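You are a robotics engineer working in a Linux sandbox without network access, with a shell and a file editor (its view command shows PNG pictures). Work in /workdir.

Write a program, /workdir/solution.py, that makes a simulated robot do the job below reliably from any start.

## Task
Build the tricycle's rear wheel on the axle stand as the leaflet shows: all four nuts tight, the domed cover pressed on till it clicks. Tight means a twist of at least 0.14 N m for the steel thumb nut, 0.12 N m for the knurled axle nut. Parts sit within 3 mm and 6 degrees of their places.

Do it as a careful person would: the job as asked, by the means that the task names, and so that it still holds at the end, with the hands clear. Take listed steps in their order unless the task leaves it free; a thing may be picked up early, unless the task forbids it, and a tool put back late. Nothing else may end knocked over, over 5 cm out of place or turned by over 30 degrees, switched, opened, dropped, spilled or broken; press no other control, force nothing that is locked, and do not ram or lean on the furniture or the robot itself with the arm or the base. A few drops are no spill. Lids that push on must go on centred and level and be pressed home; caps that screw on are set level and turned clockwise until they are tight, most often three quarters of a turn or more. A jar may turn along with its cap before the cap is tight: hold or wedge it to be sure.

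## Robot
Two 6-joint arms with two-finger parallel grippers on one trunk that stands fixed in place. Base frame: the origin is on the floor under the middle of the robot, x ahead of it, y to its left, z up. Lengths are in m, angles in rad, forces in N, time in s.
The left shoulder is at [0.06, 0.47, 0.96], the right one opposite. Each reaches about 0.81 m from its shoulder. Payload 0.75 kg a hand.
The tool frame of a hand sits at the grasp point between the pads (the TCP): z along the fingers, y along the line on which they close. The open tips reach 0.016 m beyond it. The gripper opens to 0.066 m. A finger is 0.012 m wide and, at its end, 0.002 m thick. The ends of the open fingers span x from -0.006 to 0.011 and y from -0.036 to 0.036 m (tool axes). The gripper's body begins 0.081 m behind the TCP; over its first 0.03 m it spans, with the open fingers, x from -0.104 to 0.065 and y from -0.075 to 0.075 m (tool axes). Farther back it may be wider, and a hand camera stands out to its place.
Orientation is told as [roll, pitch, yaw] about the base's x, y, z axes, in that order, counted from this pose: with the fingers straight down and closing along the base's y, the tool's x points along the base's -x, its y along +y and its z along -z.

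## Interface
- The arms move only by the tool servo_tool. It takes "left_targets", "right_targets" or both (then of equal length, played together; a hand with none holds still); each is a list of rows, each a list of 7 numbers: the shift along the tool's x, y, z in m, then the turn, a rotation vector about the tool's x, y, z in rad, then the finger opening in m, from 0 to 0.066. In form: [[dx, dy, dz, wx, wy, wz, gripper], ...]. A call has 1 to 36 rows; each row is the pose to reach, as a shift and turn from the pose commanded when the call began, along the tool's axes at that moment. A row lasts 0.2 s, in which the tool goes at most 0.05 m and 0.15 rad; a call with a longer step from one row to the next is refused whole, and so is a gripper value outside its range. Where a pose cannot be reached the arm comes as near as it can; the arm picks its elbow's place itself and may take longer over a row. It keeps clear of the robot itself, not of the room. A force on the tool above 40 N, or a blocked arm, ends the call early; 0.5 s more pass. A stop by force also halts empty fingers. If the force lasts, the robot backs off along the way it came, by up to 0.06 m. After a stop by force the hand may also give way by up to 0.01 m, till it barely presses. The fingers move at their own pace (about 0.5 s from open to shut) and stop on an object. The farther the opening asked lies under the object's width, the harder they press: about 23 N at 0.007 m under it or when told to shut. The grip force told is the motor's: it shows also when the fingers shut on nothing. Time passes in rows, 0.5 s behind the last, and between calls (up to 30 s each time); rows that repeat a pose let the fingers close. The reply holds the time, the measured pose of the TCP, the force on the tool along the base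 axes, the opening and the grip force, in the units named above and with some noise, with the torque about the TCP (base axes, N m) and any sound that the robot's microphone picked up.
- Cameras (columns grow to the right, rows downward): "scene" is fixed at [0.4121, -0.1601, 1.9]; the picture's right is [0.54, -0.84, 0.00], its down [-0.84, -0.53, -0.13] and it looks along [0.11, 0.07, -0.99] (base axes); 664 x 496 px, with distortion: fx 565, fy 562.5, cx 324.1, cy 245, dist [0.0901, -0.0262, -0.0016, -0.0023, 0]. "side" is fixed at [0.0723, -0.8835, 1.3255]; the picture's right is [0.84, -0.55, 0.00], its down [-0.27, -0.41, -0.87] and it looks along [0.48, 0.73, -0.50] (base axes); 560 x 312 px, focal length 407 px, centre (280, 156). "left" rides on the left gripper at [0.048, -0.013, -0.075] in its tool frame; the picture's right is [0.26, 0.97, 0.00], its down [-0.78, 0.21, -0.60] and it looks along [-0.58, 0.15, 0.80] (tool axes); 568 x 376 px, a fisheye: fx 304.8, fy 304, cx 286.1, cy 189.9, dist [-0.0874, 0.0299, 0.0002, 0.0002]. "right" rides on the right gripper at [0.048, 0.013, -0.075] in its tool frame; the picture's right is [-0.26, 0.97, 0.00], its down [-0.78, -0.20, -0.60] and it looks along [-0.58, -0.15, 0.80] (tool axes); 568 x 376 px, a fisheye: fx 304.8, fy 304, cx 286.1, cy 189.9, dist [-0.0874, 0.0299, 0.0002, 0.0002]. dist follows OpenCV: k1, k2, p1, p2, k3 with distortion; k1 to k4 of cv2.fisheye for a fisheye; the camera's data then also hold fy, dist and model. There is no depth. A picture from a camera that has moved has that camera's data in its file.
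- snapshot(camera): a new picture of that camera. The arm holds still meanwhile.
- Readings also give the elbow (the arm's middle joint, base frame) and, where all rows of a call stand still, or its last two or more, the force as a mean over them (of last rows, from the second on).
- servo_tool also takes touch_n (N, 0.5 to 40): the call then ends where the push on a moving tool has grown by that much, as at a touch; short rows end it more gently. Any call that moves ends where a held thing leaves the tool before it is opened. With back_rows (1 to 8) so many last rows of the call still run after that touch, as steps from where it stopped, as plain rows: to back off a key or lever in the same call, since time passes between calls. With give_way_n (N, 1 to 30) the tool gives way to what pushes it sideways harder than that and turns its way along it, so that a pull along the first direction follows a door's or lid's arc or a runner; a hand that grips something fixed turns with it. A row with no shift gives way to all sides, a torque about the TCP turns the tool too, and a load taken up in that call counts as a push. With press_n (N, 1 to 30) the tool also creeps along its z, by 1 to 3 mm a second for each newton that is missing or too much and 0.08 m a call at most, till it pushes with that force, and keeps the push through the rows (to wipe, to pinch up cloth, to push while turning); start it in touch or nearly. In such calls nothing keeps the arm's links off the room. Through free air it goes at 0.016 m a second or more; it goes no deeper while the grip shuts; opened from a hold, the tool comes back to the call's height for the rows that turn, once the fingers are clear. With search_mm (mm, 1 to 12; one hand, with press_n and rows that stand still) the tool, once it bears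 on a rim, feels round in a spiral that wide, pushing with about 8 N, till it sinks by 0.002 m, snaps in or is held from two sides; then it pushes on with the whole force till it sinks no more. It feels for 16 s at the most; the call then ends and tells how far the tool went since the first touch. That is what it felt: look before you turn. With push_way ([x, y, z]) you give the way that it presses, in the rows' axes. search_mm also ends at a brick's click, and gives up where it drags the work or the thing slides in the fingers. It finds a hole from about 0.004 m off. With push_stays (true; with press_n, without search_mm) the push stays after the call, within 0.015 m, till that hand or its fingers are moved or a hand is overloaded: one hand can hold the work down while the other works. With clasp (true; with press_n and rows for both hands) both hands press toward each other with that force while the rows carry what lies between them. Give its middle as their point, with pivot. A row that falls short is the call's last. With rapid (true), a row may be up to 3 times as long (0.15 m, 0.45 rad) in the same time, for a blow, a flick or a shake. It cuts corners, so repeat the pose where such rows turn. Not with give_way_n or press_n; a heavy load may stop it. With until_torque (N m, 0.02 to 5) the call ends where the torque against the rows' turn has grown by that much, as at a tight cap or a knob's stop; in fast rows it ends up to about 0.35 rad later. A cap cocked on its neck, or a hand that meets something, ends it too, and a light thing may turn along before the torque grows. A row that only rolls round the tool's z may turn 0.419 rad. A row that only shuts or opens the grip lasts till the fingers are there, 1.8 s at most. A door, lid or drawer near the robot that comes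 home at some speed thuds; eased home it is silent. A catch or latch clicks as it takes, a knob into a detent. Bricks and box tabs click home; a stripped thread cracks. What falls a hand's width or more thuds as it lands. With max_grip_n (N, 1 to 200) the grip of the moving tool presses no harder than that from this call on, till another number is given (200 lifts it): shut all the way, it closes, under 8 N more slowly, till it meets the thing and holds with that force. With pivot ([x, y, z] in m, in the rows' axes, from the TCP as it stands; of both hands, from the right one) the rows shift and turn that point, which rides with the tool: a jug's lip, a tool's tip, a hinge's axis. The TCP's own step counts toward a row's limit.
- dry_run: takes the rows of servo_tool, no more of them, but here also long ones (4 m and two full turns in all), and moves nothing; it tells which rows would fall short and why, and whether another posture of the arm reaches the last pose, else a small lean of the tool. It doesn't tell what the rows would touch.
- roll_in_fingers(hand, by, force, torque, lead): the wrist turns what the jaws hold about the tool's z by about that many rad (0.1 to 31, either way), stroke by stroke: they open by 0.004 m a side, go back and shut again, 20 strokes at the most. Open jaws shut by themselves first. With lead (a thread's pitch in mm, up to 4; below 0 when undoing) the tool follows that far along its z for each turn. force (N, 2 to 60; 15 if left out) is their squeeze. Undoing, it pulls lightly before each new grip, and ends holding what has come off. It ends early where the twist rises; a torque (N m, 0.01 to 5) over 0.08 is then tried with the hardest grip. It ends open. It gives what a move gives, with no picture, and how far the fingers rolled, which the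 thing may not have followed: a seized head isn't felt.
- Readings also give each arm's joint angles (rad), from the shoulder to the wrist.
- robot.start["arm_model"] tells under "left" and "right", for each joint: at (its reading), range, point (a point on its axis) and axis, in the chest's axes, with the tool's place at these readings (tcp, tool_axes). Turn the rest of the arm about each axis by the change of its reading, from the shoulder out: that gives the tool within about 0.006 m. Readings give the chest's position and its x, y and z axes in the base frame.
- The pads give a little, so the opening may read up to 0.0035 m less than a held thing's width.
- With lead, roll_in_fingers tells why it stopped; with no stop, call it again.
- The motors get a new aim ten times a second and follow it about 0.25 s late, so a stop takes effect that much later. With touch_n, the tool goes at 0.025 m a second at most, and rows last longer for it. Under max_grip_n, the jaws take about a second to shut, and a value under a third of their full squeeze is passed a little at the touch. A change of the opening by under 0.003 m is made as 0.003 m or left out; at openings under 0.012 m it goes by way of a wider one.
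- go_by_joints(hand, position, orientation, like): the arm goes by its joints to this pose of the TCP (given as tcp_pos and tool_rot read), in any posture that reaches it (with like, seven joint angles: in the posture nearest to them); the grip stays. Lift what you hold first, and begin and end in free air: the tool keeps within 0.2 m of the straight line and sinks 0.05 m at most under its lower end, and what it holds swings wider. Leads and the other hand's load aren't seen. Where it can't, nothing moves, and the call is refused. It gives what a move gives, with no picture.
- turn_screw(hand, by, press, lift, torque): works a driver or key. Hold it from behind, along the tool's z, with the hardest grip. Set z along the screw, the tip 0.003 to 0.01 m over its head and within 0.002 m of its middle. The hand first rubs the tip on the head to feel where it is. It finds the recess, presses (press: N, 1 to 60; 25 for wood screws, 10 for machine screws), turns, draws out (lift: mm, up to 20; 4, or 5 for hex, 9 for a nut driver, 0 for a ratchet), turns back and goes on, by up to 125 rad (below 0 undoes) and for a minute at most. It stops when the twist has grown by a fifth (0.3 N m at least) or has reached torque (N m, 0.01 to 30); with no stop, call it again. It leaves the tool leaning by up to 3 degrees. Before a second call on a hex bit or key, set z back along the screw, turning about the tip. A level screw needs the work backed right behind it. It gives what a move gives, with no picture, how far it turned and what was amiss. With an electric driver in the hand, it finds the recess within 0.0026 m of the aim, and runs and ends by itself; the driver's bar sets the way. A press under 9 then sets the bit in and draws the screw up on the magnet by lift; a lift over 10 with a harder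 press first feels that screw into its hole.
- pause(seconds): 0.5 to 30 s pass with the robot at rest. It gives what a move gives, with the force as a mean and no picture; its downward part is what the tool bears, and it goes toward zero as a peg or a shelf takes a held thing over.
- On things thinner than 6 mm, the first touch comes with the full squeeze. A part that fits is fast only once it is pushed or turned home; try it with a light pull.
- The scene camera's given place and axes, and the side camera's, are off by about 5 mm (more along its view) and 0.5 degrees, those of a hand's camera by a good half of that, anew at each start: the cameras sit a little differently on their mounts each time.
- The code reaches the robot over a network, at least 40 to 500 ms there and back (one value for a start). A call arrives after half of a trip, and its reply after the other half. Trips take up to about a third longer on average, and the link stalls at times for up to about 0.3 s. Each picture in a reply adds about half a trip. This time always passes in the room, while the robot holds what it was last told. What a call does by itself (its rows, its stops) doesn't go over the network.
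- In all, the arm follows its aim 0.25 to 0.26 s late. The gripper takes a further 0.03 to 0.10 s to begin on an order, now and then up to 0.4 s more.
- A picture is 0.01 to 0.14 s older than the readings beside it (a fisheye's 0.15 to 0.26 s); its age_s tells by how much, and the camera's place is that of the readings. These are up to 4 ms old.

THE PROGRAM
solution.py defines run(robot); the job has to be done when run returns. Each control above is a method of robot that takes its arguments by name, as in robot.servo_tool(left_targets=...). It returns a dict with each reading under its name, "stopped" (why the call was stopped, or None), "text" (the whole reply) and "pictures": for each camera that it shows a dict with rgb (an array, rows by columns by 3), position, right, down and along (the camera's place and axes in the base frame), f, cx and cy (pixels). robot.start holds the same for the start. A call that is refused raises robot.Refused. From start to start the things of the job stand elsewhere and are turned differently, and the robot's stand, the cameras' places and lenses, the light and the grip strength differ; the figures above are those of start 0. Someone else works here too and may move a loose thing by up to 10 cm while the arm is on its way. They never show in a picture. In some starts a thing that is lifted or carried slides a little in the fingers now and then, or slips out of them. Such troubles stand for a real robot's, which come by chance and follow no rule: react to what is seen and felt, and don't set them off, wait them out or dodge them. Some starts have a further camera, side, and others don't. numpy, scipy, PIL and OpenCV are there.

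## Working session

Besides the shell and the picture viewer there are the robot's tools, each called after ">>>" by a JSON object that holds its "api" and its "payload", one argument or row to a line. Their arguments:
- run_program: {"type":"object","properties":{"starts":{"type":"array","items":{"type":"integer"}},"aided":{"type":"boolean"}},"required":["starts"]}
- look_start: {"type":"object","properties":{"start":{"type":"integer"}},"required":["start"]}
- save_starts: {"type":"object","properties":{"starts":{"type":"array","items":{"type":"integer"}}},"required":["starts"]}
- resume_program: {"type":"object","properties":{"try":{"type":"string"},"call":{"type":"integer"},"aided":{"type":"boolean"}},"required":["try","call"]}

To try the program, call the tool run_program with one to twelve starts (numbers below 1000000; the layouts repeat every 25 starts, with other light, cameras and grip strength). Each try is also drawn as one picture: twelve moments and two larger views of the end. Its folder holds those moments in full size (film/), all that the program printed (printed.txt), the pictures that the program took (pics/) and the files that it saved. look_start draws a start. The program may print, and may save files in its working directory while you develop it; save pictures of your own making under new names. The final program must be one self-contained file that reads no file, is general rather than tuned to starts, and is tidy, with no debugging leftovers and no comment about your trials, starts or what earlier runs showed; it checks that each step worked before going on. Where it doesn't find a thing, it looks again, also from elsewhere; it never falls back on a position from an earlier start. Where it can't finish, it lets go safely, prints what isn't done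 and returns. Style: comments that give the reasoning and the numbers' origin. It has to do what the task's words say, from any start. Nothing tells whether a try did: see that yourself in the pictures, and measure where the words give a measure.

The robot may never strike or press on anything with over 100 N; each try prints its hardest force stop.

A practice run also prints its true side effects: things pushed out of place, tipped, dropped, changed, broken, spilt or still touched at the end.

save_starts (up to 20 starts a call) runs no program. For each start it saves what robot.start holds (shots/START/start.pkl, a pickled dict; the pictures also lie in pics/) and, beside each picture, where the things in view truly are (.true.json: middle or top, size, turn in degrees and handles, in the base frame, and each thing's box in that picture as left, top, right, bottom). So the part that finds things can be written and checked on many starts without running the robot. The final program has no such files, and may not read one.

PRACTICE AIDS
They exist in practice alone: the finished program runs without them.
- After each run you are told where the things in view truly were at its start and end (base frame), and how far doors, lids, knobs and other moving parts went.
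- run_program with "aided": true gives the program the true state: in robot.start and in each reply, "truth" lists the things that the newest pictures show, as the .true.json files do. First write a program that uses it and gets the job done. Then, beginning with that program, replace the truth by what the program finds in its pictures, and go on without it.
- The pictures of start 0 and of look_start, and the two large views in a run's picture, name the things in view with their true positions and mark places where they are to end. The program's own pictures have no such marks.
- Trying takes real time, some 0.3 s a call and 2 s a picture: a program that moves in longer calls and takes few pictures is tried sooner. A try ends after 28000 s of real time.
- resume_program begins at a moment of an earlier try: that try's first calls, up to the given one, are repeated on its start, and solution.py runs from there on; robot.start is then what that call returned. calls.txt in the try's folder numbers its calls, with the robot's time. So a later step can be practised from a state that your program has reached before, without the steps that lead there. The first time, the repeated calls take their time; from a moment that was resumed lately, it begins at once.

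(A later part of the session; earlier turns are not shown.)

```bash
cd /workdir; cat src/g_handle.py
```

```text
# -------------------------------------------------------- taking and passing parts

PINCH = np.array([3.5, 0, 11]) * MM     # in the tool frame: where the toed-in fingertips press
TIP_CORNERS = FINGER[0][:2]
# For each part, in mm: the width that the fingers meet, the best height to pinch it at, and the
# height of what lies under the fingertips there (on the board, on the part or on the wheel).
GRIPS = {kind: np.array(sizes) * MM for kind, sizes in {
    "collar": (21.4, 7, 0), "studded disc": (21.6, 26, 12), "tyre": (19.3, 14, 8),
    "drilled disc": (32.2, 10, 2.7), "thumb nut": (19.8, 15.5, 0), "bush": (26, 15, 10), "washer": (39.2, 3, 0),
    "axle nut": (21, 9, 2), "cover": (38, 10, 2.5)}.items()}
TYRE_WALL = 76.3 * MM       # radius of the middle of the tyre's wall
PLAY = 14 * MM              # the fingers come down this much wider than the part
SPARE = 10 * MM             # and let go of it by this much, where there is less room
CROSSING = 107 * MM         # height over the board at which a part clears the axle
HOVER = 32 * MM             # height over a grasp from which the hand looks and comes down
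SPINS = np.arange(0, 360, 10) * DEG
SLANTS = np.arange(0, 51, 5) * DEG      # far from the shoulder, the fingers have to lean outwards


def grasp(kind, spin, slant, side=1):
    """A part as it sits in the hand, taken with the fingers at `slant` to its axis.

    The tyre is too wide for the hand and is taken by its wall, on the hand's left or right `side`.
    """
    _, height, ledge = GRIPS[kind]
    R = leaning(spin, slant)
    p = -R @ PINCH + (side * TYRE_WALL * R[:, 1] if kind == "tyre" else 0)
    p[2] += max(height, ledge + 0.8 * MM - ((TIP_CORNERS - PINCH) @ R[2]).min())
    return Body(kind, -p @ R, R.T)


def hand_for(held, p, R):
    """The hand's pose that puts what it holds at the pose p, R."""
    R = R @ held.R.T
    return p - R @ held.p, R


def pinched(held):
    """The point on a held part's axis that lies between the fingertips, in the tool frame."""
    return held.p + held.axis * GRIPS[held.kind][1]


def lowest_point(body):
    """Height of the lowest point of a part, however it is turned."""
    _, _, _, outer, z0, z1 = body.shape.tubes.T
    return body.p[2] + (np.minimum(z0 * body.axis[2], z1 * body.axis[2]) - outer * np.sin(body.tilt)).min()


def lowest_tip(p, R, opening):
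    return p[2] + (TIP_CORNERS @ R[2]).min() - abs(R[2, 1]) * opening / 2


class Handler(Bench):
    """Finds parts, picks them up, and passes or turns them until the right hand holds them well."""

    def __init__(self, robot):
        super().__init__(robot)
        # For the part whose turn it is: how many mishaps there were, and the hand's axes in each failed grasp.
        self.setbacks, self.failed = 0, []

    def ease(self, arm, p, R, opening, but=None, rise=HOVER, stretch=False):
        """Up to 1: how well a hand reaches a pose from above and has room there; 0 or less: not at all."""
        reach = (min(arm.slack(p, R, stretch), arm.slack(p + UP * rise, R, stretch)) - 0.015) / 0.3
        if reach <= 0:
            return 0.0
        room = (self.clearance(arm, p, R, opening, but) - 1 * MM) / (4.5 * MM)
        return min(reach, room, 1) * (0.6 + 0.2 * np.cos(arm.solve(p, R)[[3, 5]]).sum())

    def best_seat(self, held, seats):
        """Of the seats (poses in the wheel's frame), the easiest for this hold: (ease, seat)."""
        def ease(seat):
            part = seat.borne_by(self.wheel.p + UP * 2 * MM, self.wheel.R)      # it may slide the last 2 mm
            return self.ease(self.right, *hand_for(held, part.p, part.R), GRIPS[held.kind][0] + SPARE,
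                             rise=CROSSING - seat.p[2])

        return max(((ease(seat), seat) for seat in seats), key=lambda way: way[0])

    def grasps(self, arm, part, slants, stretch=False):
        """The grasps that this arm can take on a part where it lies: (ease, slant, the part in the hand)."""
        opening = GRIPS[part.kind][0] + PLAY
        for slant, spin, side in itertools.product(slants, SPINS, (1, -1) if part.kind == "tyre" else (1,)):
            held = grasp(part.kind, spin, slant, side)
            p, R = hand_for(held, part.p, part.R)
            if R[2, 2] > -0.53 or abs(R[2, 1]) > 0.3:       # from above, and closing about level
                continue
            floor = max(self.floor(p + R @ (PINCH + ACROSS * s * opening / 2)) for s in (1, -1))
            short = max(floor + 0.5 * MM - lowest_tip(p, R, opening), 0)
            if short < 3 * MM:
                held.p = held.p - UP * short @ R
                ease = self.ease(arm, p + UP * short, R, opening, part, stretch=stretch)
                if ease > 0:
                    failures = sum(norm(rotvec(R @ other.T)) < 20 * DEG for other in self.failed)
                    yield ease * (1 - 2 * abs(R[2, 1])) * (1 - short / (6 * MM)) * 0.5 ** failures, slant, held

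    def locate(self, kind):
        """The part of this kind, freshly seen from close by; if it was moved, it is sought again."""
        for attempt in range(6):
            parts = [body for body in self.loose if body.kind == kind]
            if not parts:
                self.survey()
                continue
            part = max(parts, key=lambda body: (self.screened(body.middle), body.merit))
            for distance in (0.12 + RADIUS[kind], 0.25):
                view = self.look_at(self.nearer_arm(part.p), part.middle, distance, attempt + self.setbacks)
                self.loose = [body for body in self.loose if body is not part]
                if view is None:
                    continue
                found = self.recognise(view, part.middle, SMALL if kind in SMALL else (kind,))
                if not found:
                    self.spot_big(view)
                    self.spot_small(view)
                    if sum(body.kind == kind for body in self.loose) >= len(parts):     # it lies elsewhere now
                        break
                    found = self.recognise(view, part.middle, (kind,), least=0.33)
                if found:
                    if found.kind in EITHER_WAY_UP and found.axis @ part.axis < -0.7:   # its top end stays the same
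                        found.p, found.R = found.p + found.axis * HEIGHT[found.kind], found.R * (1, -1, -1)
                    self.note(found)
                    if found.kind == kind and found in self.loose:
                        found.views = [view]
                        return found
        raise Trouble(f"the {kind} is nowhere to be seen")

    def check_grip(self, arm, kind):
        if arm.width < GRIPS[kind][0] - 6 * MM:
            raise Mishap(f"the {kind} is not between the fingers")

    def close_on(self, arm, kind):
        arm.grip(0)
        self.check_grip(arm, kind)

    def let_go(self, arm, kind, rise=HOVER):
        """Take the strain off the arm first, or it would spring and drag things as the fingers open."""
        arm.push(0)
        arm.held = None
        arm.grip(GRIPS[kind][0] + SPARE)
        arm.rise(rise, rest=2)

    def pick(self, arm, part, held, giver=None):
        """Take a part with this grasp, from where it lies or from the other hand."""
        p, R = hand_for(held, part.p, part.R)
        if not giver:
            self.rest(self.other(arm))
        self.failed.append(R)       # until it has worked
        arm.opening = GRIPS[part.kind][0] + PLAY
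        self.cross_to(arm, p + UP * HOVER, R)
        view, trials = self.look(arm), [part.copy(), part.copy()]
        others = self.standing() if giver else self.things(part)
        shifted_to_edges(view, view.edges(), trials[1], 9 * MM, 1 * MM, others)
        for trial, reach in zip(trials, (6, 4)):
            self.refine(trial, [view], part.resting, others, (reach, 4, 3, 2, 1.5))
        seen = max(trials, key=evidence)
        if seen.match < 0.38 or norm(seen.middle - part.middle) > 12 * MM:
            raise Mishap(f"the {part.kind} is not where it was seen")
        if norm(seen.middle - part.middle) < 3 * MM:    # two views fix its height better than one
            self.refine(seen, [view] + part.views, False, others, (2, 1.5), steady=part.resting)
        p = p + seen.middle - part.middle
        arm.settle(p + UP * 12 * MM, R, np.array([1.2, 1.2, 3]) * MM, 4, 0.012)
        arm.settle(p, R, np.array([1, 1, 0.7]) * MM, 6, 0.005)
        self.close_on(arm, part.kind)
        arm.held = held = seen.within(*arm.pose())
        if part.kind != "tyre":     # the fingers centre it
            held.p = held.p - ACROSS * pinched(held)[1]
        if giver:
            self.let_go(giver, part.kind, 0.05)
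            self.rest(giver)
        else:
            self.loose = [body for body in self.loose if body is not part]
            arm.rise(HOVER, rest=2)
        self.check_hold(arm)
        self.failed.pop()

    def check_hold(self, arm):
        """Look, and measure how the part sits in the hand, where it may have slid or swung."""
        view, held = self.look(arm), arm.held
        self.check_grip(arm, held.kind)
        p, R = arm.hand_in(view)
        body, best = expect(held.borne_by(p, R), 1.5 * MM, 0.1, 0.03), -np.inf
        x, z = np.mgrid[-7:7.1:0.7, -7:7.1:1.0].reshape(2, -1) * MM
        shifts = np.c_[x, 0 * x, z] @ R.T
        for pivot in (0, -0.1, 0.1, -0.2, 0.2):
            trial = held.within(PINCH, np.eye(3)).borne_by(p + R @ PINCH, R @ turn(ACROSS * pivot))
            local, _, normal, _ = visible_edges(view, trial, self.standing(), 5)
            if len(local):
                uv = view.project(trial.p + local @ trial.R.T + shifts[:, None])
                score = edge_agreement(view, view.edges(), uv, normal) - 5 * np.hypot(x, z) - 0.2 * abs(pivot)
                if score.max() > best:
                    best, body.p, body.R = score.max(), trial.p + shifts[score.argmax()], trial.R
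        fit([view], [body], (3, 2, 1.5), self.standing())
        if body.match > 0.4:
            arm.held = body.within(p, R)
        return body

    def screened(self, X):
        """Whether the finished wheel would stand between the hands and these places."""
        return np.linalg.norm(X - self.axle - (0.06, 0, 0), axis=-1) < 0.135

    def free_spots(self, arm, kind):
        """Places on the board, and their merit: nothing lies near, and this hand and the right one reach them."""
        x, y = np.mgrid[-0.12:0.121:0.02, -0.36:0.361:0.02].reshape(2, -1)
        X = self.board.p + np.c_[x, y, 0 * x] @ self.board.R.T
        room = np.min([body.shape.distance((X + UP * 0.008 - body.p) @ body.R) for body in self.standing()]
                      + [np.linalg.norm(X - place, axis=1) - 0.015 for place in self.doubtful()], 0) - RADIUS[kind]
        own, far = (np.linalg.norm((X - hand.shoulder)[:, :2], axis=1) for hand in (arm, self.right))
        # Up to 0.5 m from its shoulder a hand can lean any way; at 0.62 m it still has some choice.
        reach = np.abs(far - (0.5 if arm is self.right else 0.62)) / 0.2 + np.maximum(own - 0.62, 0) / 0.1
        return X, np.minimum(room / 0.045, 1) - reach - 3 * self.screened(X) - 9 * (room < 0.012) - 9 * (far > 0.7)

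    def way_down(self, arm, held):
        """The best way to put a held part on a free spot: merit, and the hand's pose.

        Within 30 degrees of upright, a part rights itself. One that the hand can't turn so far is laid
        on its side, in such a way that leaning fingers can take it from its top.
        """
        spots, merit = self.free_spots(arm, held.kind)
        upright, best = -rotvec(swing(FINGERS_DOWN @ held.axis, UP))[1], (-np.inf, None, None)
        leans = np.clip(wrap(upright + np.array([0, 8, -8, 90, -90]) * DEG), -31 * DEG, 50 * DEG)
        for lean, i, azimuth in itertools.product(dict.fromkeys(leans), np.argsort(-merit)[:10], SPINS[::2]):
            R = leaning(azimuth, lean)
            body = Body(held.kind, R @ held.p, R @ held.R)
            worth = merit[i] - (2 * body.tilt if body.tilt < 30 * DEG else 1.5 + abs(body.tilt - 90 * DEG))
            if worth + 1 > best[0]:
                if body.tilt >= 30 * DEG:
                    worth -= 2 * (self.right.slack(spots[i] + UP * 0.02, leaning(azimuth_of(-body.axis), 45 * DEG)) < 0.1)
                p = spots[i] - body.middle * (1, 1, 0) - UP * min(lowest_point(body), lowest_tip(np.zeros(3), R, 0))
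                ease = self.ease(arm, p, R, GRIPS[held.kind][0] + PLAY)
                if ease > 0 and worth + ease > best[0]:
                    best = (worth + ease, p, R)
        return best

    def set_down(self, arm):
        merit, p, R = self.way_down(arm, arm.held)
        if merit < -5:
            raise Trouble(f"there is no place to put the {arm.held.kind} down")
        self.cross_to(arm, p + UP * 20 * MM, R)
        self.check_hold(arm)
        body = arm.held.borne_by(p, R)
        p = p + UP * (self.board.p[2] - min(lowest_point(body), lowest_tip(p, R, 0)))
        arm.move(p + UP * 5 * MM, R, 0.008, rest=2)
        arm.move(p - UP * 1 * MM, R, 0.004, rest=2, free=False)
        if arm.pose()[0][2] > p[2] + 4 * MM:
            self.strange.append(body.middle)
            raise Mishap(f"something is in the way of the {body.kind}")
        self.loose += self.held(arm)
        self.let_go(arm, body.kind)

    def hand_over(self, seats):
        """The tyre is too big for any free spot, so it goes from the left hand to the right in the air."""
        left, right = self.arms
        centre, apart = np.array([0.47, 0, self.board.p[2] + 0.13]), 38 * DEG
        self.rest(right)
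        for _ in range(2):      # the second time with its sag in the fingers known
            self.cross_to(left, *hand_for(left.held, centre, turn(UP * (-apart - bearing(left.held.R.T)))))
            self.check_hold(left)
        tyre, = self.held(left)
        ways = [grasp("tyre", apart - azimuth_of(tyre.R[:, 0]), slant, -1) for slant in SLANTS[4:]]
        held = max(ways, key=lambda held: min(self.ease(right, *hand_for(held, tyre.p, tyre.R), 0),
                                              self.best_seat(held, seats)[0]))
        self.pick(right, tyre, held, left)

    def choose_grasp(self, part, seats):
        """The arm and its grasp: one that also serves on a seat, else one to stand the part better."""
        seat_ease, ways = {}, []
        for ease, slant, held in self.grasps(self.right, part, SLANTS):
            # Only the drilled disc's spin in the hand matters on the seat, and the tyre's side.
            key = (slant, held.p[1] > 0.03, bearing(held.R.T) if part.kind == "drilled disc" else 0)
            if key not in seat_ease:
                seat_ease[key] = self.best_seat(held, seats)[0]
            if seat_ease[key] > 0:
                ways.append((min(ease, seat_ease[key]) + 0.2 * ease - 0.3 * slant, self.right, held))
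        for stretch in (False, True):
            ways = ways or list(self.first_grasps(part, stretch))
        if not ways:
            raise Mishap(f"neither hand can get at the {part.kind}")
        return max(ways, key=lambda way: way[0])[1:]

    def first_grasps(self, part, stretch):
        """Grasps on a part that is out of the right hand's easy reach, or lies askew: (merit, arm, hold)."""
        for arm in self.arms:
            best, slants = {}, np.arange(-170, 181, 10) * DEG
            if stretch:     # so far out, few slants serve
                slants = np.arange(-180, 180, 2.5) * DEG
            for ease, slant, held in self.grasps(arm, part, slants, stretch):
                if part.kind == "tyre" and arm is self.left and held.p[1] < 0 and slant > 15 * DEG:
                    yield 9 + ease - abs(slant - 30 * DEG), arm, held       # this way it can be handed over
                best[slant] = max(best.get(slant, (0, None)), (ease, held), key=lambda way: way[0])
            for ease, held in best.values():
                yield ease * (1 + 3 * stretch) + self.way_down(arm, held)[0], arm, held

    def take(self, kind, seats):
        """Get a part into the right hand, held so that it can go on one of the seats; gives that seat."""
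        for _ in range(10):
            if self.left.held and kind == "tyre" and self.left.held.p[1] < 0:
                self.hand_over(seats)
            elif self.left.held:
                self.set_down(self.left)
            elif self.right.held:
                ease, seat = self.best_seat(self.right.held, seats)
                if ease > 0:
                    return seat
                self.set_down(self.right)
            else:
                part = self.locate(kind)
                arm, held = self.choose_grasp(part, seats)
                self.pick(arm, part, held)
        raise Trouble(f"no grasp on the {kind} serves to put it on")
```

```bash
cd /workdir; cat src/d_arm.py
```

```text
# ---------------------------------------------------------------------- the arms

class Trouble(Exception):
    """The job can't go on, and why."""


class Mishap(Trouble):
    """A step went wrong, but may be tried again."""


ACROSS = np.array([0.0, 1.0, 0.0])
WIDE_OPEN = 66 * MM
# Joint angles here: waist, upper arm from the upright, elbow bend, forearm roll, wrist pitch, hand
# roll. The bounds keep off the stops, the straight elbow and the straight wrist, where it would flip.
LOWEST = np.array([-2.0, -1.0, 0.28, -2.6, 0.3, -2.8])
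HIGHEST = np.array([2.0, 1.36, 2.7, 2.6, 2.1, 2.8])
RESERVE = np.array([0, 0.06, 0.12, 0, 0.15, 0])     # what they leave for a part that is otherwise out of reach
BASE_FRONT, BASE_TOP = 0.195, 0.83      # of the robot's own base, as far as dry runs let a hand come
# Each joint is a spring between its aim and its angle, with dry friction. The figures are fitted to
# the readings of free moves and pushes; "lever" is that of the hand's weight about the joint, in m.
STIFFNESS = np.array([72, 265, 227, 10.4, 37, 10.4])            # N m per rad
FRICTION = np.array([5.8, 2, 2, 1.6, 2, 4]) * 1e-3              # rad that a moving joint trails its aim
FRICTION_PER_LEVER = np.array([0, 23, 21, 26, 9, 0]) * 1e-3     # and more under load
SAG_PER_LEVER = np.array([0, 43, 36, 69, 23, 0]) * 1e-3
SCATTER = np.array([1, 3, 3, 2.5, 2.5, 3]) * 1e-3               # of where a joint comes to rest
JITTER = 0.8 * MM                                               # and of the place that the motors aim for
# What sets the true hand apart from the read one, with its usual size: the joints' zeros, the shift
# and turn of the arm's foot against the bench, and the shift and turn of the camera on the hand.
ERROR_SIZES = np.array([0.015] * 3 + [0.04] * 3 + [0.010] * 3 + [0.010] * 3 + [0.0025] * 3 + [0.004] * 3)


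class Arm:
    """One arm: its kinematics, what its pictures have told of its errors, and its moves."""

    def __init__(self, robot, side):
        self.robot, self.side = robot, side
        model = robot.start["arm_model"][side]
        point = np.array(model["point"])
        self.shoulder = point[1] + robot.start["chest position"]
        self.links = [norm(point[3] - point[1]), norm(point[5] - point[3]), norm(model["tcp"] - point[5])]
        self.errors, self.error_cov = np.zeros(18), np.diag(ERROR_SIZES ** 2)
        self.sounds = ""
        self.read(robot.start)
        self.opening, self.friction = WIDE_OPEN, FRICTION.copy()
        # Rows count from the commanded pose, which no reading tells; `aim` is the estimate of it.
        # The doubt is that of its shift and turn, and of each joint's friction.
        self.doubt = np.diag(np.r_[np.zeros(6), 0.3 * (FRICTION + 0.3 * FRICTION_PER_LEVER)] ** 2)
        self.guess_aim()
        self.mounts = []                        # the camera in the tool frame, as the readings give it
        self.cast = None                        # the camera's tint
        self.held = None                        # the part in the fingers, in the tool frame

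    # Kinematics as read.

    def chain(self, q):
        """TCP, tool axes and the 6 x 6 Jacobian at the joint angles q."""
        p, R, points, axes = self.shoulder, np.eye(3), [], []
        upper, fore, hand = self.links
        for angle, axis, length in zip(q, (UP, ACROSS, ACROSS, UP, ACROSS, UP), (0, upper, fore, 0, hand, 0)):
            points.append(p)
            axes.append(R @ axis)
            R = R @ turn(axis * angle)
            p = p + R[:, 2] * length
        axes = np.array(axes)
        return p, R, np.vstack([cross(axes, p - np.array(points)).T, axes.T])

    def angles(self, p, R):
        upper, fore, hand = self.links
        wrist = p - R[:, 2] * hand - self.shoulder
        bend = np.arccos(np.clip((wrist @ wrist - upper ** 2 - fore ** 2) / (2 * upper * fore), -1, 1))
        waist = azimuth_of(wrist)
        lift = (np.arctan2(norm(wrist[:2]), wrist[2])
                - np.arctan2(fore * np.sin(bend), upper + fore * np.cos(bend)))
        W = (turn(UP * waist) @ turn(ACROSS * (lift + bend))).T @ R
        return np.array([waist, lift, bend, np.arctan2(W[1, 2], W[0, 2]), np.arccos(np.clip(W[2, 2], -1, 1)),
                         np.arctan2(W[2, 1], -W[2, 0])])

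    def read(self, reply):
        R = Rotation.from_euler("xyz", reply[self.side + "_tool_rot"]).as_matrix() @ FINGERS_DOWN
        self.q = self.angles(np.array(reply[self.side + "_tcp_pos"]), R)
        self.width = reply[self.side + "_gripper_width"]
        self.sounds += reply.get("heard") or ""

    # Kinematics as calibrated.

    def pose(self, q=None):
        """Where the hand truly is, in the bench's frame."""
        p, R, _ = self.chain((self.q if q is None else q) + self.errors[:6])
        foot = turn(self.errors[9:12])
        return self.shoulder + self.errors[6:9] + foot @ (p - self.shoulder), foot @ R

    def solve(self, p, R):
        foot = turn(self.errors[9:12])
        return self.angles(self.shoulder + (p - self.shoulder - self.errors[6:9]) @ foot,
                           foot.T @ R) - self.errors[:6]

    def slack(self, p, R, stretch=False):
        """How far (rad) the joint nearest to its bound is inside it; below 0 the pose is out of reach."""
        q = self.solve(p, R)
        return (np.minimum(q - LOWEST, HIGHEST - q) + stretch * RESERVE).min()

    def base_gap(self, p, R):
        """From the hand at this pose to the robot's base, which the arm avoids by its own readings."""
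        if p[0] > BASE_FRONT + 0.2 or p[2] > BASE_TOP + 0.1:
            return np.inf
        p, R, _ = self.chain(self.solve(p, R))
        X = p + hand_points(WIDE_OPEN) @ R.T
        return np.maximum(X[:, 0] - BASE_FRONT, X[:, 2] - BASE_TOP).min()

    def mount(self):
        p, R = (np.mean(values, 0) for values in zip(*self.mounts))
        return p, Rotation.from_matrix(R).as_matrix()

    def camera(self, q):
        """The camera's true pose, and how it changes (shift, turn) with each of the errors."""
        p, R = self.pose(q)
        offset, axes = self.mount()
        eye = p + R @ (offset + self.errors[12:15])
        joints = self.chain(q + self.errors[:6])[2]
        J = np.zeros((6, 18))
        J[:, :6] = np.vstack([joints[:3] - skew(eye - p) @ joints[3:], joints[3:]])
        J[:, 6:12] = np.block([[np.eye(3), -skew(eye - self.shoulder)], [np.zeros((3, 3)), np.eye(3)]])
        J[:, 12:] = np.kron(np.eye(2), R)
        return eye, R @ turn(self.errors[15:]) @ axes, J

    def hand_in(self, view):
        """The hand's pose when the view was taken, from the camera's."""
        offset, axes = self.mount()
        R = view.R @ (turn(self.errors[15:]) @ axes).T
        return view.p - R @ (offset + self.errors[12:15]), R

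    def calibrate_mount(self, picture):
        """The fingers show where the camera sits on the hand."""
        view = self.view_of(picture)
        view.hidden = View(picture).hidden
        offset, axes = self.mount()
        view.p, view.R = offset, axes
        fingers = [Body(f"finger {s}", ACROSS * s * self.width / 2) for s in (1, -1)]
        edges = [visible_edges(view, finger) for finger in fingers]
        points = np.vstack([finger.p + edge[0] for finger, edge in zip(fingers, edges)])
        shifts = np.mgrid[-8:8.1:0.8, -7:7.1:0.8, -9:9.1:1.5].reshape(3, -1).T * MM
        score = edge_agreement(view, edge_map(view, 1.5), view.project(points - shifts[:, None]),
                               np.vstack([edge[2] for edge in edges]))
        expect(view, ERROR_SIZES[12], ERROR_SIZES[15])
        view.p = offset + shifts[score.argmax()]
        fit([view], fingers, (5, 4, 3, 2, 1.5))
        if view.match < 0.7:
            return False
        self.errors[12:] = np.r_[view.p - offset, rotvec(view.R @ axes.T)]
        self.error_cov[12:, 12:] = view.cov + np.diag([0.3 * MM] * 3 + [0.001] * 3) ** 2
        return True

    def view_of(self, picture):
        """The picture as a View at the calibrated pose, with the fingers masked out."""
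        view = View(picture, 1.0 if self.cast is None else self.cast)
        p, R, _ = self.chain(self.q)
        self.mounts.append(((view.p - p) @ R, R.T @ view.R))
        offset, axes = self.mount()
        R = view.R @ axes.T
        view.q = self.q = self.angles(view.p - R @ offset, R)     # the picture has the newest reading
        # The joints creep and flex a little between pictures, so old pictures slowly lose weight.
        self.error_cov[6:12, 6:12] += np.diag([0.3 * MM] * 3 + [0.0004] * 3) ** 2
        self.expect_view(view)
        p, R = self.pose()
        mask = np.zeros(view.hidden.shape, np.uint8)
        share = np.linspace(0, 1, 5)[:, None, None, None]     # straight edges bend in a fisheye
        for side in (1, -1):
            for piece in FINGER:
                corners = (piece + ACROSS * self.width / 2) * (1, side, 1)
                points = (corners[:, None] * share + corners * (1 - share)).reshape(-1, 3)
                cv2.fillConvexPoly(mask, cv2.convexHull(view.project(p + points @ R.T).astype(np.int32)), 1)
        view.hidden |= cv2.dilate(mask, np.ones((7, 7))) > 0
        return view

    def expect_view(self, view):
        """Set a view to the camera's calibrated pose, free to move by as much as that is in doubt."""
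        view.p, view.R, J = self.camera(view.q)
        view.cov = J @ self.error_cov @ J.T + np.diag([0.15 * MM] * 3 + [0.0006] * 3) ** 2
        view.prior, view.placed = (view.p.copy(), view.R.copy(), np.linalg.inv(view.cov)), False
        return view.prior

    def snapshot(self):
        picture = self.robot.snapshot(camera=self.side)["pictures"][self.side]
        if self.cast is None:       # the first picture is a wide one, with the table in it
            self.cast = colour_cast(picture)
        return self.view_of(picture)

    def learn(self, view, prior):
        """Kalman step: take the view's fitted pose into the errors."""
        p, R, information = prior
        gain = self.error_cov @ self.camera(view.q)[2].T @ information
        self.errors += gain @ np.r_[view.p - p, rotvec(view.R @ R.T)]
        self.error_cov -= gain @ (np.linalg.inv(information) - view.cov) @ gain.T

    # The commanded pose.

    def lead(self, q, way):
        """How far the aim is ahead of joints that slide up (way 1) or down (-1) in angle, or hang free (0)."""
        lever = -self.chain(q)[2][2]
        return way * np.maximum(self.friction + FRICTION_PER_LEVER * np.abs(lever), 5e-4) - SAG_PER_LEVER * lever

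    def aim_change(self):
        """How the joints' aims change with a shift of the commanded pose and a turn about the shoulder."""
        p, _, J = self.chain(self.aim)
        return np.linalg.solve(J, np.block([[np.eye(3), -skew(p - self.shoulder)], [np.zeros((3, 3)), np.eye(3)]]))

    def guess_aim(self):
        """Start afresh: the aim lies somewhere within each joint's friction."""
        self.aim = self.q + self.lead(self.q, 0)
        band = np.linalg.solve(self.aim_change(), np.diag(self.lead(self.q, 1) - self.lead(self.q, 0)))
        self.doubt[:6], self.doubt[:, :6] = 0, 0
        self.doubt[:6, :6] = band @ band.T

    def track_aim(self, miss, way, far):
        """Kalman step after a free move `far` long: where the joints came to rest tells of aim and friction."""
        self.doubt += np.diag([0.15 * MM + 0.02 * far] * 3 + [2e-4 + 0.02 * far] * 3 + [1e-4] * 6) ** 2
        H = np.c_[self.aim_change(), -np.diag(way)]
        noise = np.diag(SCATTER / np.maximum(np.abs(way), 0.05)) ** 2   # a joint that stood still tells nothing
        noise += JITTER ** 2 * H[:, :3] @ H[:, :3].T
        gain = self.doubt @ H.T @ np.linalg.inv(H @ self.doubt @ H.T + noise)
        change = gain @ np.clip(miss, -0.04, 0.04)
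        self.aim = self.aim + H[:, :6] @ change[:6]
        self.friction = np.clip(self.friction + change[6:], FRICTION - 0.005, FRICTION + 0.005)
        self.doubt -= gain @ H @ self.doubt

    # Moves.

    def rows_between(self, start, end, pace):
        """Joint aims from `start` to `end`, in steps a tenth under the 0.05 m and 0.15 rad that a row may go."""
        for n in itertools.count(1):
            rows = np.linspace(start, end, n + 1)
            poses = [self.chain(row) for row in rows]
            if all(norm(p1 - p0) < 0.044 * pace and norm(rotvec(R0.T @ R1)) < 0.138 * pace
                   for (p0, R0, _), (p1, R1, _) in zip(poses, poses[1:])):
                return list(rows[1:])

    def send(self, aims, **options):
        """Play these joint aims as rows. False if `until_torque` ended it."""
        rows = [row for start, end in zip([self.aim] + aims, aims)
                for row in self.rows_between(start, end, 3 if options.get("rapid") else 1)]
        while rows:
            part, rows = rows[:36], rows[36:]
            p0, R0, _ = self.chain(self.aim)
            targets = [[*((p - p0) @ R0).tolist(), *rotvec(R0.T @ R).tolist(), float(self.opening)]
                       for p, R, _ in map(self.chain, part)]
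            try:
                reply = self.robot.servo_tool(**{self.side + "_targets": targets}, **options)
            except self.robot.Refused as refusal:
                raise Mishap(f"a move was refused ({refusal})")
            self.read(reply)
            stop = reply["stopped"] or ("out of reach" in reply["text"] and "the arm fell short of its aim")
            if stop:
                self.guess_aim()    # a stop sets the commanded pose anew
                if "torque grew" in stop:
                    return False
                raise Mishap(stop)
            self.aim = part[-1]
        return True

    def follow(self, path, rest=1, free=True, opening=None, **options):
        """Take the joints along `path`, leading each by its friction.

        `rest`: rows to stand still at the end. `free`: nothing is touched. With an `opening`, the
        fingers go there before the arm moves.
        """
        start, last, way, aims = self.pose()[0], self.q, np.zeros(6), []
        if opening is not None:
            self.opening, aims = opening, [self.aim]
        for q in path:
            # A joint with no way to go is aimed at the middle of its friction, where jitter moves it least.
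            way += np.minimum(np.abs(q - last) / 0.003, 1) * (np.sign(q - last) - way)
            aims.append(q + self.lead(q, way))
            last = q
        if not self.send(aims + aims[-1:] * rest, **options):
            return False
        if free and rest:
            self.track_aim(self.q - last, way, norm(self.pose()[0] - start))
        return True

    def push(self, force):
        """Lean on what the hand touches with this force (N); with none, take all strain off it."""
        torques = self.chain(self.q)[2][:3].T @ (force * np.ones(3))
        aim = self.q + self.lead(self.q, np.clip(torques / 0.1, -1, 1)) + torques / STIFFNESS
        self.send([self.aim + (aim - self.aim) * share for share in (0.35, 0.7, 1, 1)])

    def line(self, p, R, step=0.03, start=None):
        """Joint angles along the straight way to a pose, eased at both ends."""
        p0, R0 = start or self.pose()
        w = rotvec(R @ R0.T)
        n = int(max(norm(p - p0) / step, norm(w) / 0.1)) + 1
        return [self.solve(p0 + (p - p0) * s, turn(w * s) @ R0) for s in eased(n)]

    def move(self, p, R, step=0.03, **options):
        return self.follow(self.line(p, R, step), **options)

    def arc(self, start, end, step=0.04):
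        """A long way: straight in the joints, which never takes the wrist through its flip."""
        (p0, R0), (p1, R1) = self.pose(start), self.pose(end)
        n = int(max(norm(p1 - p0) / step, norm(rotvec(R1 @ R0.T)) / 0.11, np.abs(end - start).max() / 0.2)) + 1
        return [start + (end - start) * s for s in eased(n)]

    def settle(self, p, R, tolerance, tries, step):
        """Go to a pose and correct until the TCP is within `tolerance` (m; one, or one per axis)."""
        for tried in range(tries):
            if norm((self.pose()[0] - p) / tolerance) < 1 + 0.15 * tried:
                break
            self.move(p, R, step, rest=2)

    def rise(self, height, rest=0):
        p, R = self.pose()
        self.move(p + UP * height, R, 0.012, rest=rest)

    def grip(self, opening):
        self.opening = float(np.clip(opening, 0, WIDE_OPEN))
        self.send([self.aim])


def eased(n):
    """Shares of a way in about n steps; longer ways get short first and last steps against sway."""
    steps = np.ones(n) if n < 3 else np.r_[0.4, np.ones(n - 1), 0.4, 0.2]
    return np.cumsum(steps) / steps.sum()
```

```bash
cd /workdir; cat src/c_shapes.py src/e_find.py
```

```text
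# ------------------------------------------------------------------- the parts
# Sizes in mm, measured from close pictures of the parts. Each frame has its origin in the middle
# of the part's underside and z along its axis, the way up that the leaflet shows.

def rim(middle, x, y, z):
    corners = [(middle + x, y, z), (middle - x, y, z), (middle - x, -y, z), (middle + x, -y, z)]
    return list(zip(corners, corners[1:] + corners[:1]))


def sleeve(bore, radius, height, chamfer):
    low, high = chamfer, height - chamfer
    return Shape(tubes=[(0, 0, bore, radius, low, high)], walls=[(0, 0, radius, low, high)],
                 rings=[(0, 0, r, z) for r in (bore, radius) for z in (low, high)])


def stand(x):
    return dict(boxes=[((x - 49.6, -64.8, 0), (x + 49.6, 64.8, 14.6))],
                lines=rim(x, 49.6, 64.8, 14.6) + rim(x, 50, 65, 0),
                tubes=[(x, 0, 0, 13.1, 14, 23.4), (x, 0, 0, 4.8, 22, 81), (x, 0, 0, 2.9, 80, 92.8)],
                rings=[(x, 0, 13.1, 22.6), (x, 0, 2.9, 92.8)], walls=[(x, 0, 4.8, 24, 80), (x, 0, 3.9, 83, 91)])


STUD_CIRCLE = 44.1 * MM
STUDS = [STUD_CIRCLE / MM * heading(a * DEG)[:2] for a in (0, 120, 240)]
# In the board's frame: the place of the axle, and that of the bare one of the board's two pegs.
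AXLE, PEG = np.array([(40, 0, 0), (-110, 290, 0)]) * MM
BOARD = dict(boxes=[((-159.6, -390, -8.5), (159.6, 390, 0))], lines=rim(0, 159.6, 390, 0) + rim(0, 160, 390, -8.5))
SHAPES = {
    "board": Shape(**BOARD),
    "stand": Shape(**stand(0)),
    "fixture": Shape(**{name: BOARD.get(name, []) + rows for name, rows in stand(AXLE[0] / MM).items()}),
    "pegs": Shape(tubes=[(0, 0, 0, 4.2, 0, 13), (0, -60, 0, 4.2, 0, 13)], rings=[(0, 0, 4.2, 13)],
                  walls=[(0, 0, 4.2, 0, 13)]),
    "collar": sleeve(4.9, 10.7, 12, 0.6),
    "studded disc": Shape(
        tubes=[(0, 0, 5, 73.1, 0, 1.3), (0, 0, 5, 65.6, 0, 12), (0, 0, 7, 10.8, 12, 31.4)]
        + [(*s, 0, 1.7, 12, 27.8) for s in STUDS],
        rings=[(0, 0, 73.1, 1.3), (0, 0, 65.6, 12), (0, 0, 10.8, 31.4), (0, 0, 7, 31.4)],
        walls=[(0, 0, 10.8, 13, 31)] + [(*s, 1.8, 13, 27) for s in STUDS]),
    "tyre": Shape(tubes=[(0, 0, 67, 77, 0.9, 20.8), (0, 0, 67, 84, 7, 14)],
                  rings=[(0, 0, 66.6, 20.8), (0, 0, 67, 0.9)],
                  bends=[(79.2, 14.1, 6.7, 1), (79.2, 7, 6.7, -1)]),
    "drilled disc": Shape(
        tubes=[(0, 0, 63.1, 73.2, 12, 13.5), (0, 0, 63.1, 65.6, 0, 12), (0, 0, 11.3, 65.6, 0, 2.7),
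               (0, 0, 11.3, 16.1, 0, 15.7)],
        rings=[(0, 0, 73.2, 13.2), (0, 0, 63.1, 13.5), (0, 0, 16.1, 15.7), (0, 0, 11.3, 15.7)]
        + [(*s, 3.3, 2.7) for s in STUDS]),
    "thumb nut": Shape(
        tubes=[(0, 0, 2.3, 9.9, 11, 18), (0, 0, 2.3, 9.3, 9.2, 20), (0, 0, 2.3, 7, 0, 9.2)],
        rings=[(0, 0, 9.3, 20), (0, 0, 2.3, 20), (0, 0, 9.3, 9.2), (0, 0, 7, 0), (0, 0, 2.3, 0)],
        walls=[(0, 0, 9.9, 11, 18), (0, 0, 7, 0, 9.2)]),
    "bush": Shape(tubes=[(0, 0, 4.9, 13, 10, 18), (0, 0, 4.9, 6.8, 0, 10)],
                  rings=[(0, 0, 13, 18), (0, 0, 4.9, 18), (0, 0, 13, 10), (0, 0, 6.8, 0), (0, 0, 4.9, 0)],
                  walls=[(0, 0, 13, 10, 18), (0, 0, 6.8, 0, 10)]),
    "washer": sleeve(5.55, 19.6, 5.1, 0),
    "axle nut": sleeve(3.7, 10.4, 12, 0.1),
    "cover": Shape(tubes=[(0, 0, 0, 19, 0, 13.8), (0, 0, 0, 14, 13, 19)], walls=[(0, 0, 19, 0, 13.8)],
                   rings=[(0, 0, 19, 0), (0, 0, 19, 13.8)], bends=[(10.4, 12.9, 8.2, 1)]),
    # A finger's three clearest edges, in the tool frame, from the face that grips.
    **{f"finger {s}": Shape(lines=[((7.5, 0, 16.3), (-1, 0, 16.3)),
                                   ((-1.8, 0.25 * s, 14), (-19.5, 5.15 * s, -35)),
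                                   ((9, 3.25 * s, 14), (17, 19.7 * s, -25))]) for s in (1, -1)},
}
RADIUS = {"collar": 10.7, "studded disc": 73.1, "tyre": 86, "drilled disc": 73.2, "thumb nut": 10,
          "bush": 13, "washer": 19.6, "axle nut": 10.6, "cover": 19}
HEIGHT = {"collar": 12, "studded disc": 32, "tyre": 21.5, "drilled disc": 16, "thumb nut": 20,
          "bush": 18, "washer": 5, "axle nut": 12, "cover": 21}
RADIUS, HEIGHT = ({kind: size * MM for kind, size in table.items()} for table in (RADIUS, HEIGHT))
BOARD_HALF, BOARD_THICKNESS = np.array([160, 390]) * MM, 8.5 * MM
PEG_SHOULDER = 8 * MM       # the washer waits on a peg, this far above the board

# The corners of one finger's two convex pieces, blade and root: tool x, y from the gripping face, z.
FINGER = [np.array(piece) * MM for piece in (
    [(8.5, 0, 16.3), (-1, 0, 16.3), (8.5, 2.3, 16.3), (-1, 2.3, 16.3),
     (19.8, 5.4, -38.6), (19.8, 25.4, -38.6), (-20.8, 5.4, -38.6), (-16, 22, -38.6)],
    [(x, y, z) for x, z in ((20, -38.6), (25, -42), (27.5, -50), (25, -58), (19, -62), (19, -80), (-24, -80),
                            (-24, -46), (-20.8, -38.6)) for y in (5.4 - 0.105 * (z + 38.6), 29)])]
# The gripper's body: its rail, the camera's side and the block opposite (spans from the data sheet).
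PALM = np.array([(x, y, z) for z in (-81, -111) for x, half in ((-104, 30), (-65, 30), (-25, 75), (25, 75), (65, 30))
                 for y in np.linspace(-half, half, 7)]
                + [(x, y, -70) for x in (40, 58) for y in (-26, -13, 0, 13, 26)]) * MM


def hand_points(opening):
    """Points all over the fingers and the gripper's body, in the tool frame."""
    blade, root = FINGER
    share = np.linspace(0, 1, 9)[:, None, None]
    finger = np.vstack([(blade[:4] * (1 - share) + blade[[4, 6, 5, 7]] * share).reshape(-1, 3), root])
    finger = finger + ACROSS * opening / 2
    return np.vstack([finger, finger * (1, -1, 1), PALM])


# ------------------------------------------------------ finding things in pictures

BIG = ("studded disc", "tyre", "drilled disc")
SMALL = ("collar", "thumb nut", "bush", "washer", "axle nut", "cover")
COUNT = {"thumb nut": 3}    # one of each other part
EITHER_WAY_UP = ("collar", "washer", "axle nut", "tyre")


def top_view(view, image, origin, half, pitch):
    """`image` laid on the level plane through the body `origin`: values, places, where it is seen."""
    x, y = np.meshgrid(*(np.arange(-h, h, pitch) for h in half), indexing="ij")
    places = origin.p + np.dstack([x, y, 0 * x]) @ origin.R.T
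    uv = view.project(places)
    seen = view.shows(uv, 1) & ((places - view.p) @ view.R[:, 2] > 0.02)
    return view.sample(uv, image), places, seen


def peaks(score, apart, least, most):
    """Indices of the highest local maxima."""
    rows, columns = np.nonzero((score >= cv2.dilate(score, np.ones((apart, apart)))) & (score > least))
    order = np.argsort(-score[rows, columns])[:most]
    return rows[order], columns[order]


def has_colour(kind, rgb):
    """From 0 to 1, how much each pixel has that thing's colour. Ratios stand any light."""
    r, g, b = np.moveaxis(rgb + 1, -1, 0)
    if kind == "board":
        value = np.minimum(((r - b) / (r + b) - 0.1) / 0.08, (1.5 - r / g) / 0.1) * (r > 0.7 * np.median(r))
    elif kind == "tyre":
        value = (0.85 * np.median(r) - np.maximum(r, g)) / (0.2 * np.median(r))
    else:
        value = (r / g - 1.4) / 0.2
    return np.clip(value, 0, 1).astype(np.float32)


def colour_places(view, kind, origin, half, yaw=0.0):
    """The likeliest places of a large thing: its colour within its outline and not around it."""
    pitch = 5 * MM
    colour, places, seen = top_view(view, has_colour(kind, view.smooth), origin, half, pitch)
    x, y = np.mgrid[-90:91, -90:91] * pitch
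    if kind == "board":
        x, y = np.abs(x * np.cos(yaw) + y * np.sin(yaw)), np.abs(y * np.cos(yaw) - x * np.sin(yaw))
        inside, outside = (x < 0.16) & (y < 0.39), (x < 0.2) & (y < 0.43)
    else:
        radius, r = RADIUS[kind], np.hypot(x, y)[66:-66, 66:-66]
        inside, outside = (r < radius) & (r > (0.066 if kind == "tyre" else 0)), r < radius + 0.03
    kernel = inside / inside.sum() - (outside & ~inside) / (outside & ~inside).sum()
    score = cv2.filter2D((colour - 0.5) * seen, -1, kernel.astype(np.float32), borderType=cv2.BORDER_CONSTANT)
    best = peaks(score, 11, 0.12, 4)
    return list(zip(score[best], places[best]))


def align_by_wood(view, board, things):
    """Bring a view that is off by degrees to where it shows wood just where the bare board is."""
    pitch, half = 4 * MM, np.array([0.2, 0.44])
    x, y = np.meshgrid(*(np.arange(-h, h, pitch) for h in half))
    bare = ((np.abs(x) < 0.16) & (np.abs(y) < 0.39)).ravel()
    X = board.p + np.c_[x.ravel(), y.ravel(), 0 * x.ravel()] @ board.R.T
    for body in things:
        bare &= ~body.shape.blocks((X - body.p) @ body.R, (view.p - body.p) @ body.R)
    plan = cv2.GaussianBlur(bare.reshape(x.shape).astype(np.float32), (0, 0), 1)
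    uv = np.mgrid[4:view.width:9, 4:view.height:9].reshape(2, -1).T.astype(float)
    uv = uv[view.shows(uv)]
    wood, rays = has_colour("board", view.sample(uv)) - 0.5, view.rays(uv)
    mean, cov, random = np.zeros(6), 2 * view.cov, np.random.default_rng(0)
    for _ in range(12):     # draw poses, keep the best tenth, and draw again about those
        moves = random.multivariate_normal(mean, cov, 300)
        sight = rays @ Rotation.from_rotvec(-moves[:, 3:]).as_matrix() @ board.R
        eye = ((view.p + moves[:, :3] - board.p) @ board.R)[:, None]
        hits = eye[..., :2] + sight[..., :2] * eye[..., 2:] / np.maximum(-sight[..., 2:], 1e-3)
        score = view.sample((hits + half) / pitch, plan) @ wood - 0.1 * (moves @ view.prior[2] * moves).sum(1)
        best = moves[np.argsort(-score)[:30]]
        mean, cov = best.mean(0), 1.3 * np.cov(best.T) + 0.1 * cov
    view.p, view.R = view.p + mean[:3], turn(mean[3:]) @ view.R


def blobs(view, origin, half):
    """Places that differ in colour from what lies around them, over about a small part's width."""
    rgb, places, seen = top_view(view, view.smooth, origin, half, 2 * MM)
    sight = view.p - places
    distance = np.linalg.norm(sight, axis=2)
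    seen &= (distance < 0.48) & (sight[..., 2] > 0.35 * distance)
    if not seen.any():
        return []
    rgb = np.clip(rgb, 0, 255).astype(np.uint8)
    nearest = distance_transform_edt(~seen, return_distances=False, return_indices=True)
    rgb = rgb[tuple(nearest)]       # what isn't seen counts as its nearest neighbour that is
    ground = cv2.medianBlur(rgb, 41).astype(np.float32)     # a median keeps the board's edge
    odd = np.minimum(np.linalg.norm(rgb - ground, axis=2) / (ground.mean(2) + 30) / 0.45, 1) * seen
    score = np.zeros(seen.shape, np.float32)
    for width in (4, 7):    # a blob falls off in all directions, a stripe or an edge only in one
        smooth = cv2.GaussianBlur(odd.astype(np.float32), (0, 0), width)
        xx, yy, xy = (cv2.Sobel(smooth, cv2.CV_32F, *order, scale=width ** 2 / 4) for order in ((2, 0), (0, 2), (1, 1)))
        score = np.maximum(score, (-(xx + yy) / 2 - np.hypot((xx - yy) / 2, xy)) * seen)
    best = peaks(score, 11, 0.11, 20)
    return list(zip(score[best], places[best]))


def shifted_to_edges(view, field, body, radius, pitch, others=()):
    """Slide a guess over the level plane to where the picture's edges agree best; gives its merit."""
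    pixel = norm(body.p - view.p) / view.focal[0]
    local, uv, normal, _ = visible_edges(view, body, others, max(3, RADIUS.get(body.kind, 0.1) / pixel / 8))
    if len(uv) < 12:
        return -np.inf
    steps = np.arange(-radius, radius + 1e-9, pitch)
    shifts = np.array([(x, y, 0) for x in steps for y in steps])
    if body.kind in SMALL:      # a small part moves in the picture without changing its form
        uv = uv + (view.project(body.middle + shifts) - view.project(body.middle))[:, None]
    else:
        uv = view.project(body.p + local @ body.R.T + shifts[:, None])
    score = edge_agreement(view, field, uv, normal)
    body.p = body.p + shifts[score.argmax()]
    return score.max() * np.sqrt(len(normal))


def spun_to_edges(view, disc, others, spins):
    """Turn a disc by that one of `spins` which lays its three studs or holes on the picture's edges."""
    start, scores = disc.R, []
    for spin in spins:
        disc.R = start @ turn(UP * spin)
        local, uv, normal, _ = visible_edges(view, disc, others, 2)
        near = np.abs(np.hypot(local[:, 0], local[:, 1]) - STUD_CIRCLE) < 11 * MM
        agreement = edge_agreement(view, view.edges(), uv[near], normal[near]) if near.any() else 0
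        scores.append((agreement - 0.05) * near.sum() * (1 - 0.1 * abs(spin) / spins[-1]))
    if max(scores) > 4:
        start = start @ turn(UP * spins[np.argmax(scores)])
    disc.R = start


def evidence(view, handicap=0.0):
    """After a fit: outline that lies on edges speaks for a pose, beyond the share that does so by chance."""
    return (view.match - 0.25 - handicap) * view.seen


def colour_fits(view, body):
    """Tells apart what has nearly the same outline: the black collar from the brass nut, and so on."""
    angle = np.arange(24) * np.pi / 12
    ring = np.c_[np.cos(angle), np.sin(angle), 0 * angle]

    def colours(X):
        uv = view.project(X)
        return view.sample(uv[view.shows(uv)]) + 1

    # The upper face shows a part's own colour; the sides of bright metal mirror the wood.
    face = body.middle + body.axis * np.sign(body.axis[2]) * HEIGHT[body.kind] / 2 * (abs(body.axis[2]) > 0.5)
    r = RADIUS[body.kind] * (0.88 if body.kind == "tyre" else 0.7)
    own, around = colours(face + r * ring @ body.R.T), colours(body.middle + 2.4 * r * ring)
    if len(own) < 4 or len(around) < 4:
        return False
    red, green, blue = np.median(own, 0)
    light, yellow = green / np.median(around), (green - blue) / (green + blue)
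    if body.kind.endswith("disc"):
        return red > 1.4 * green
    if body.kind in ("collar", "tyre"):
        return light < 0.9 and yellow < 0.22
    if body.kind == "axle nut":
        return red < 1.9 * green and (yellow > 0.09 or green > 235)     # glare bleaches the brass
    if body.kind in ("washer", "cover"):
        middle = colours(face + np.vstack([ring * r * MM for r in (2, 5, 8)]) @ body.R.T)
        if len(middle) and (middle.std(0).max() > 0.1 * middle.mean()) != (body.kind == "washer"):
            return False    # the one has a hole, the other is plain
    return yellow < 0.27 and (light > 0.62 or body.kind in ("thumb nut", "washer"))
```

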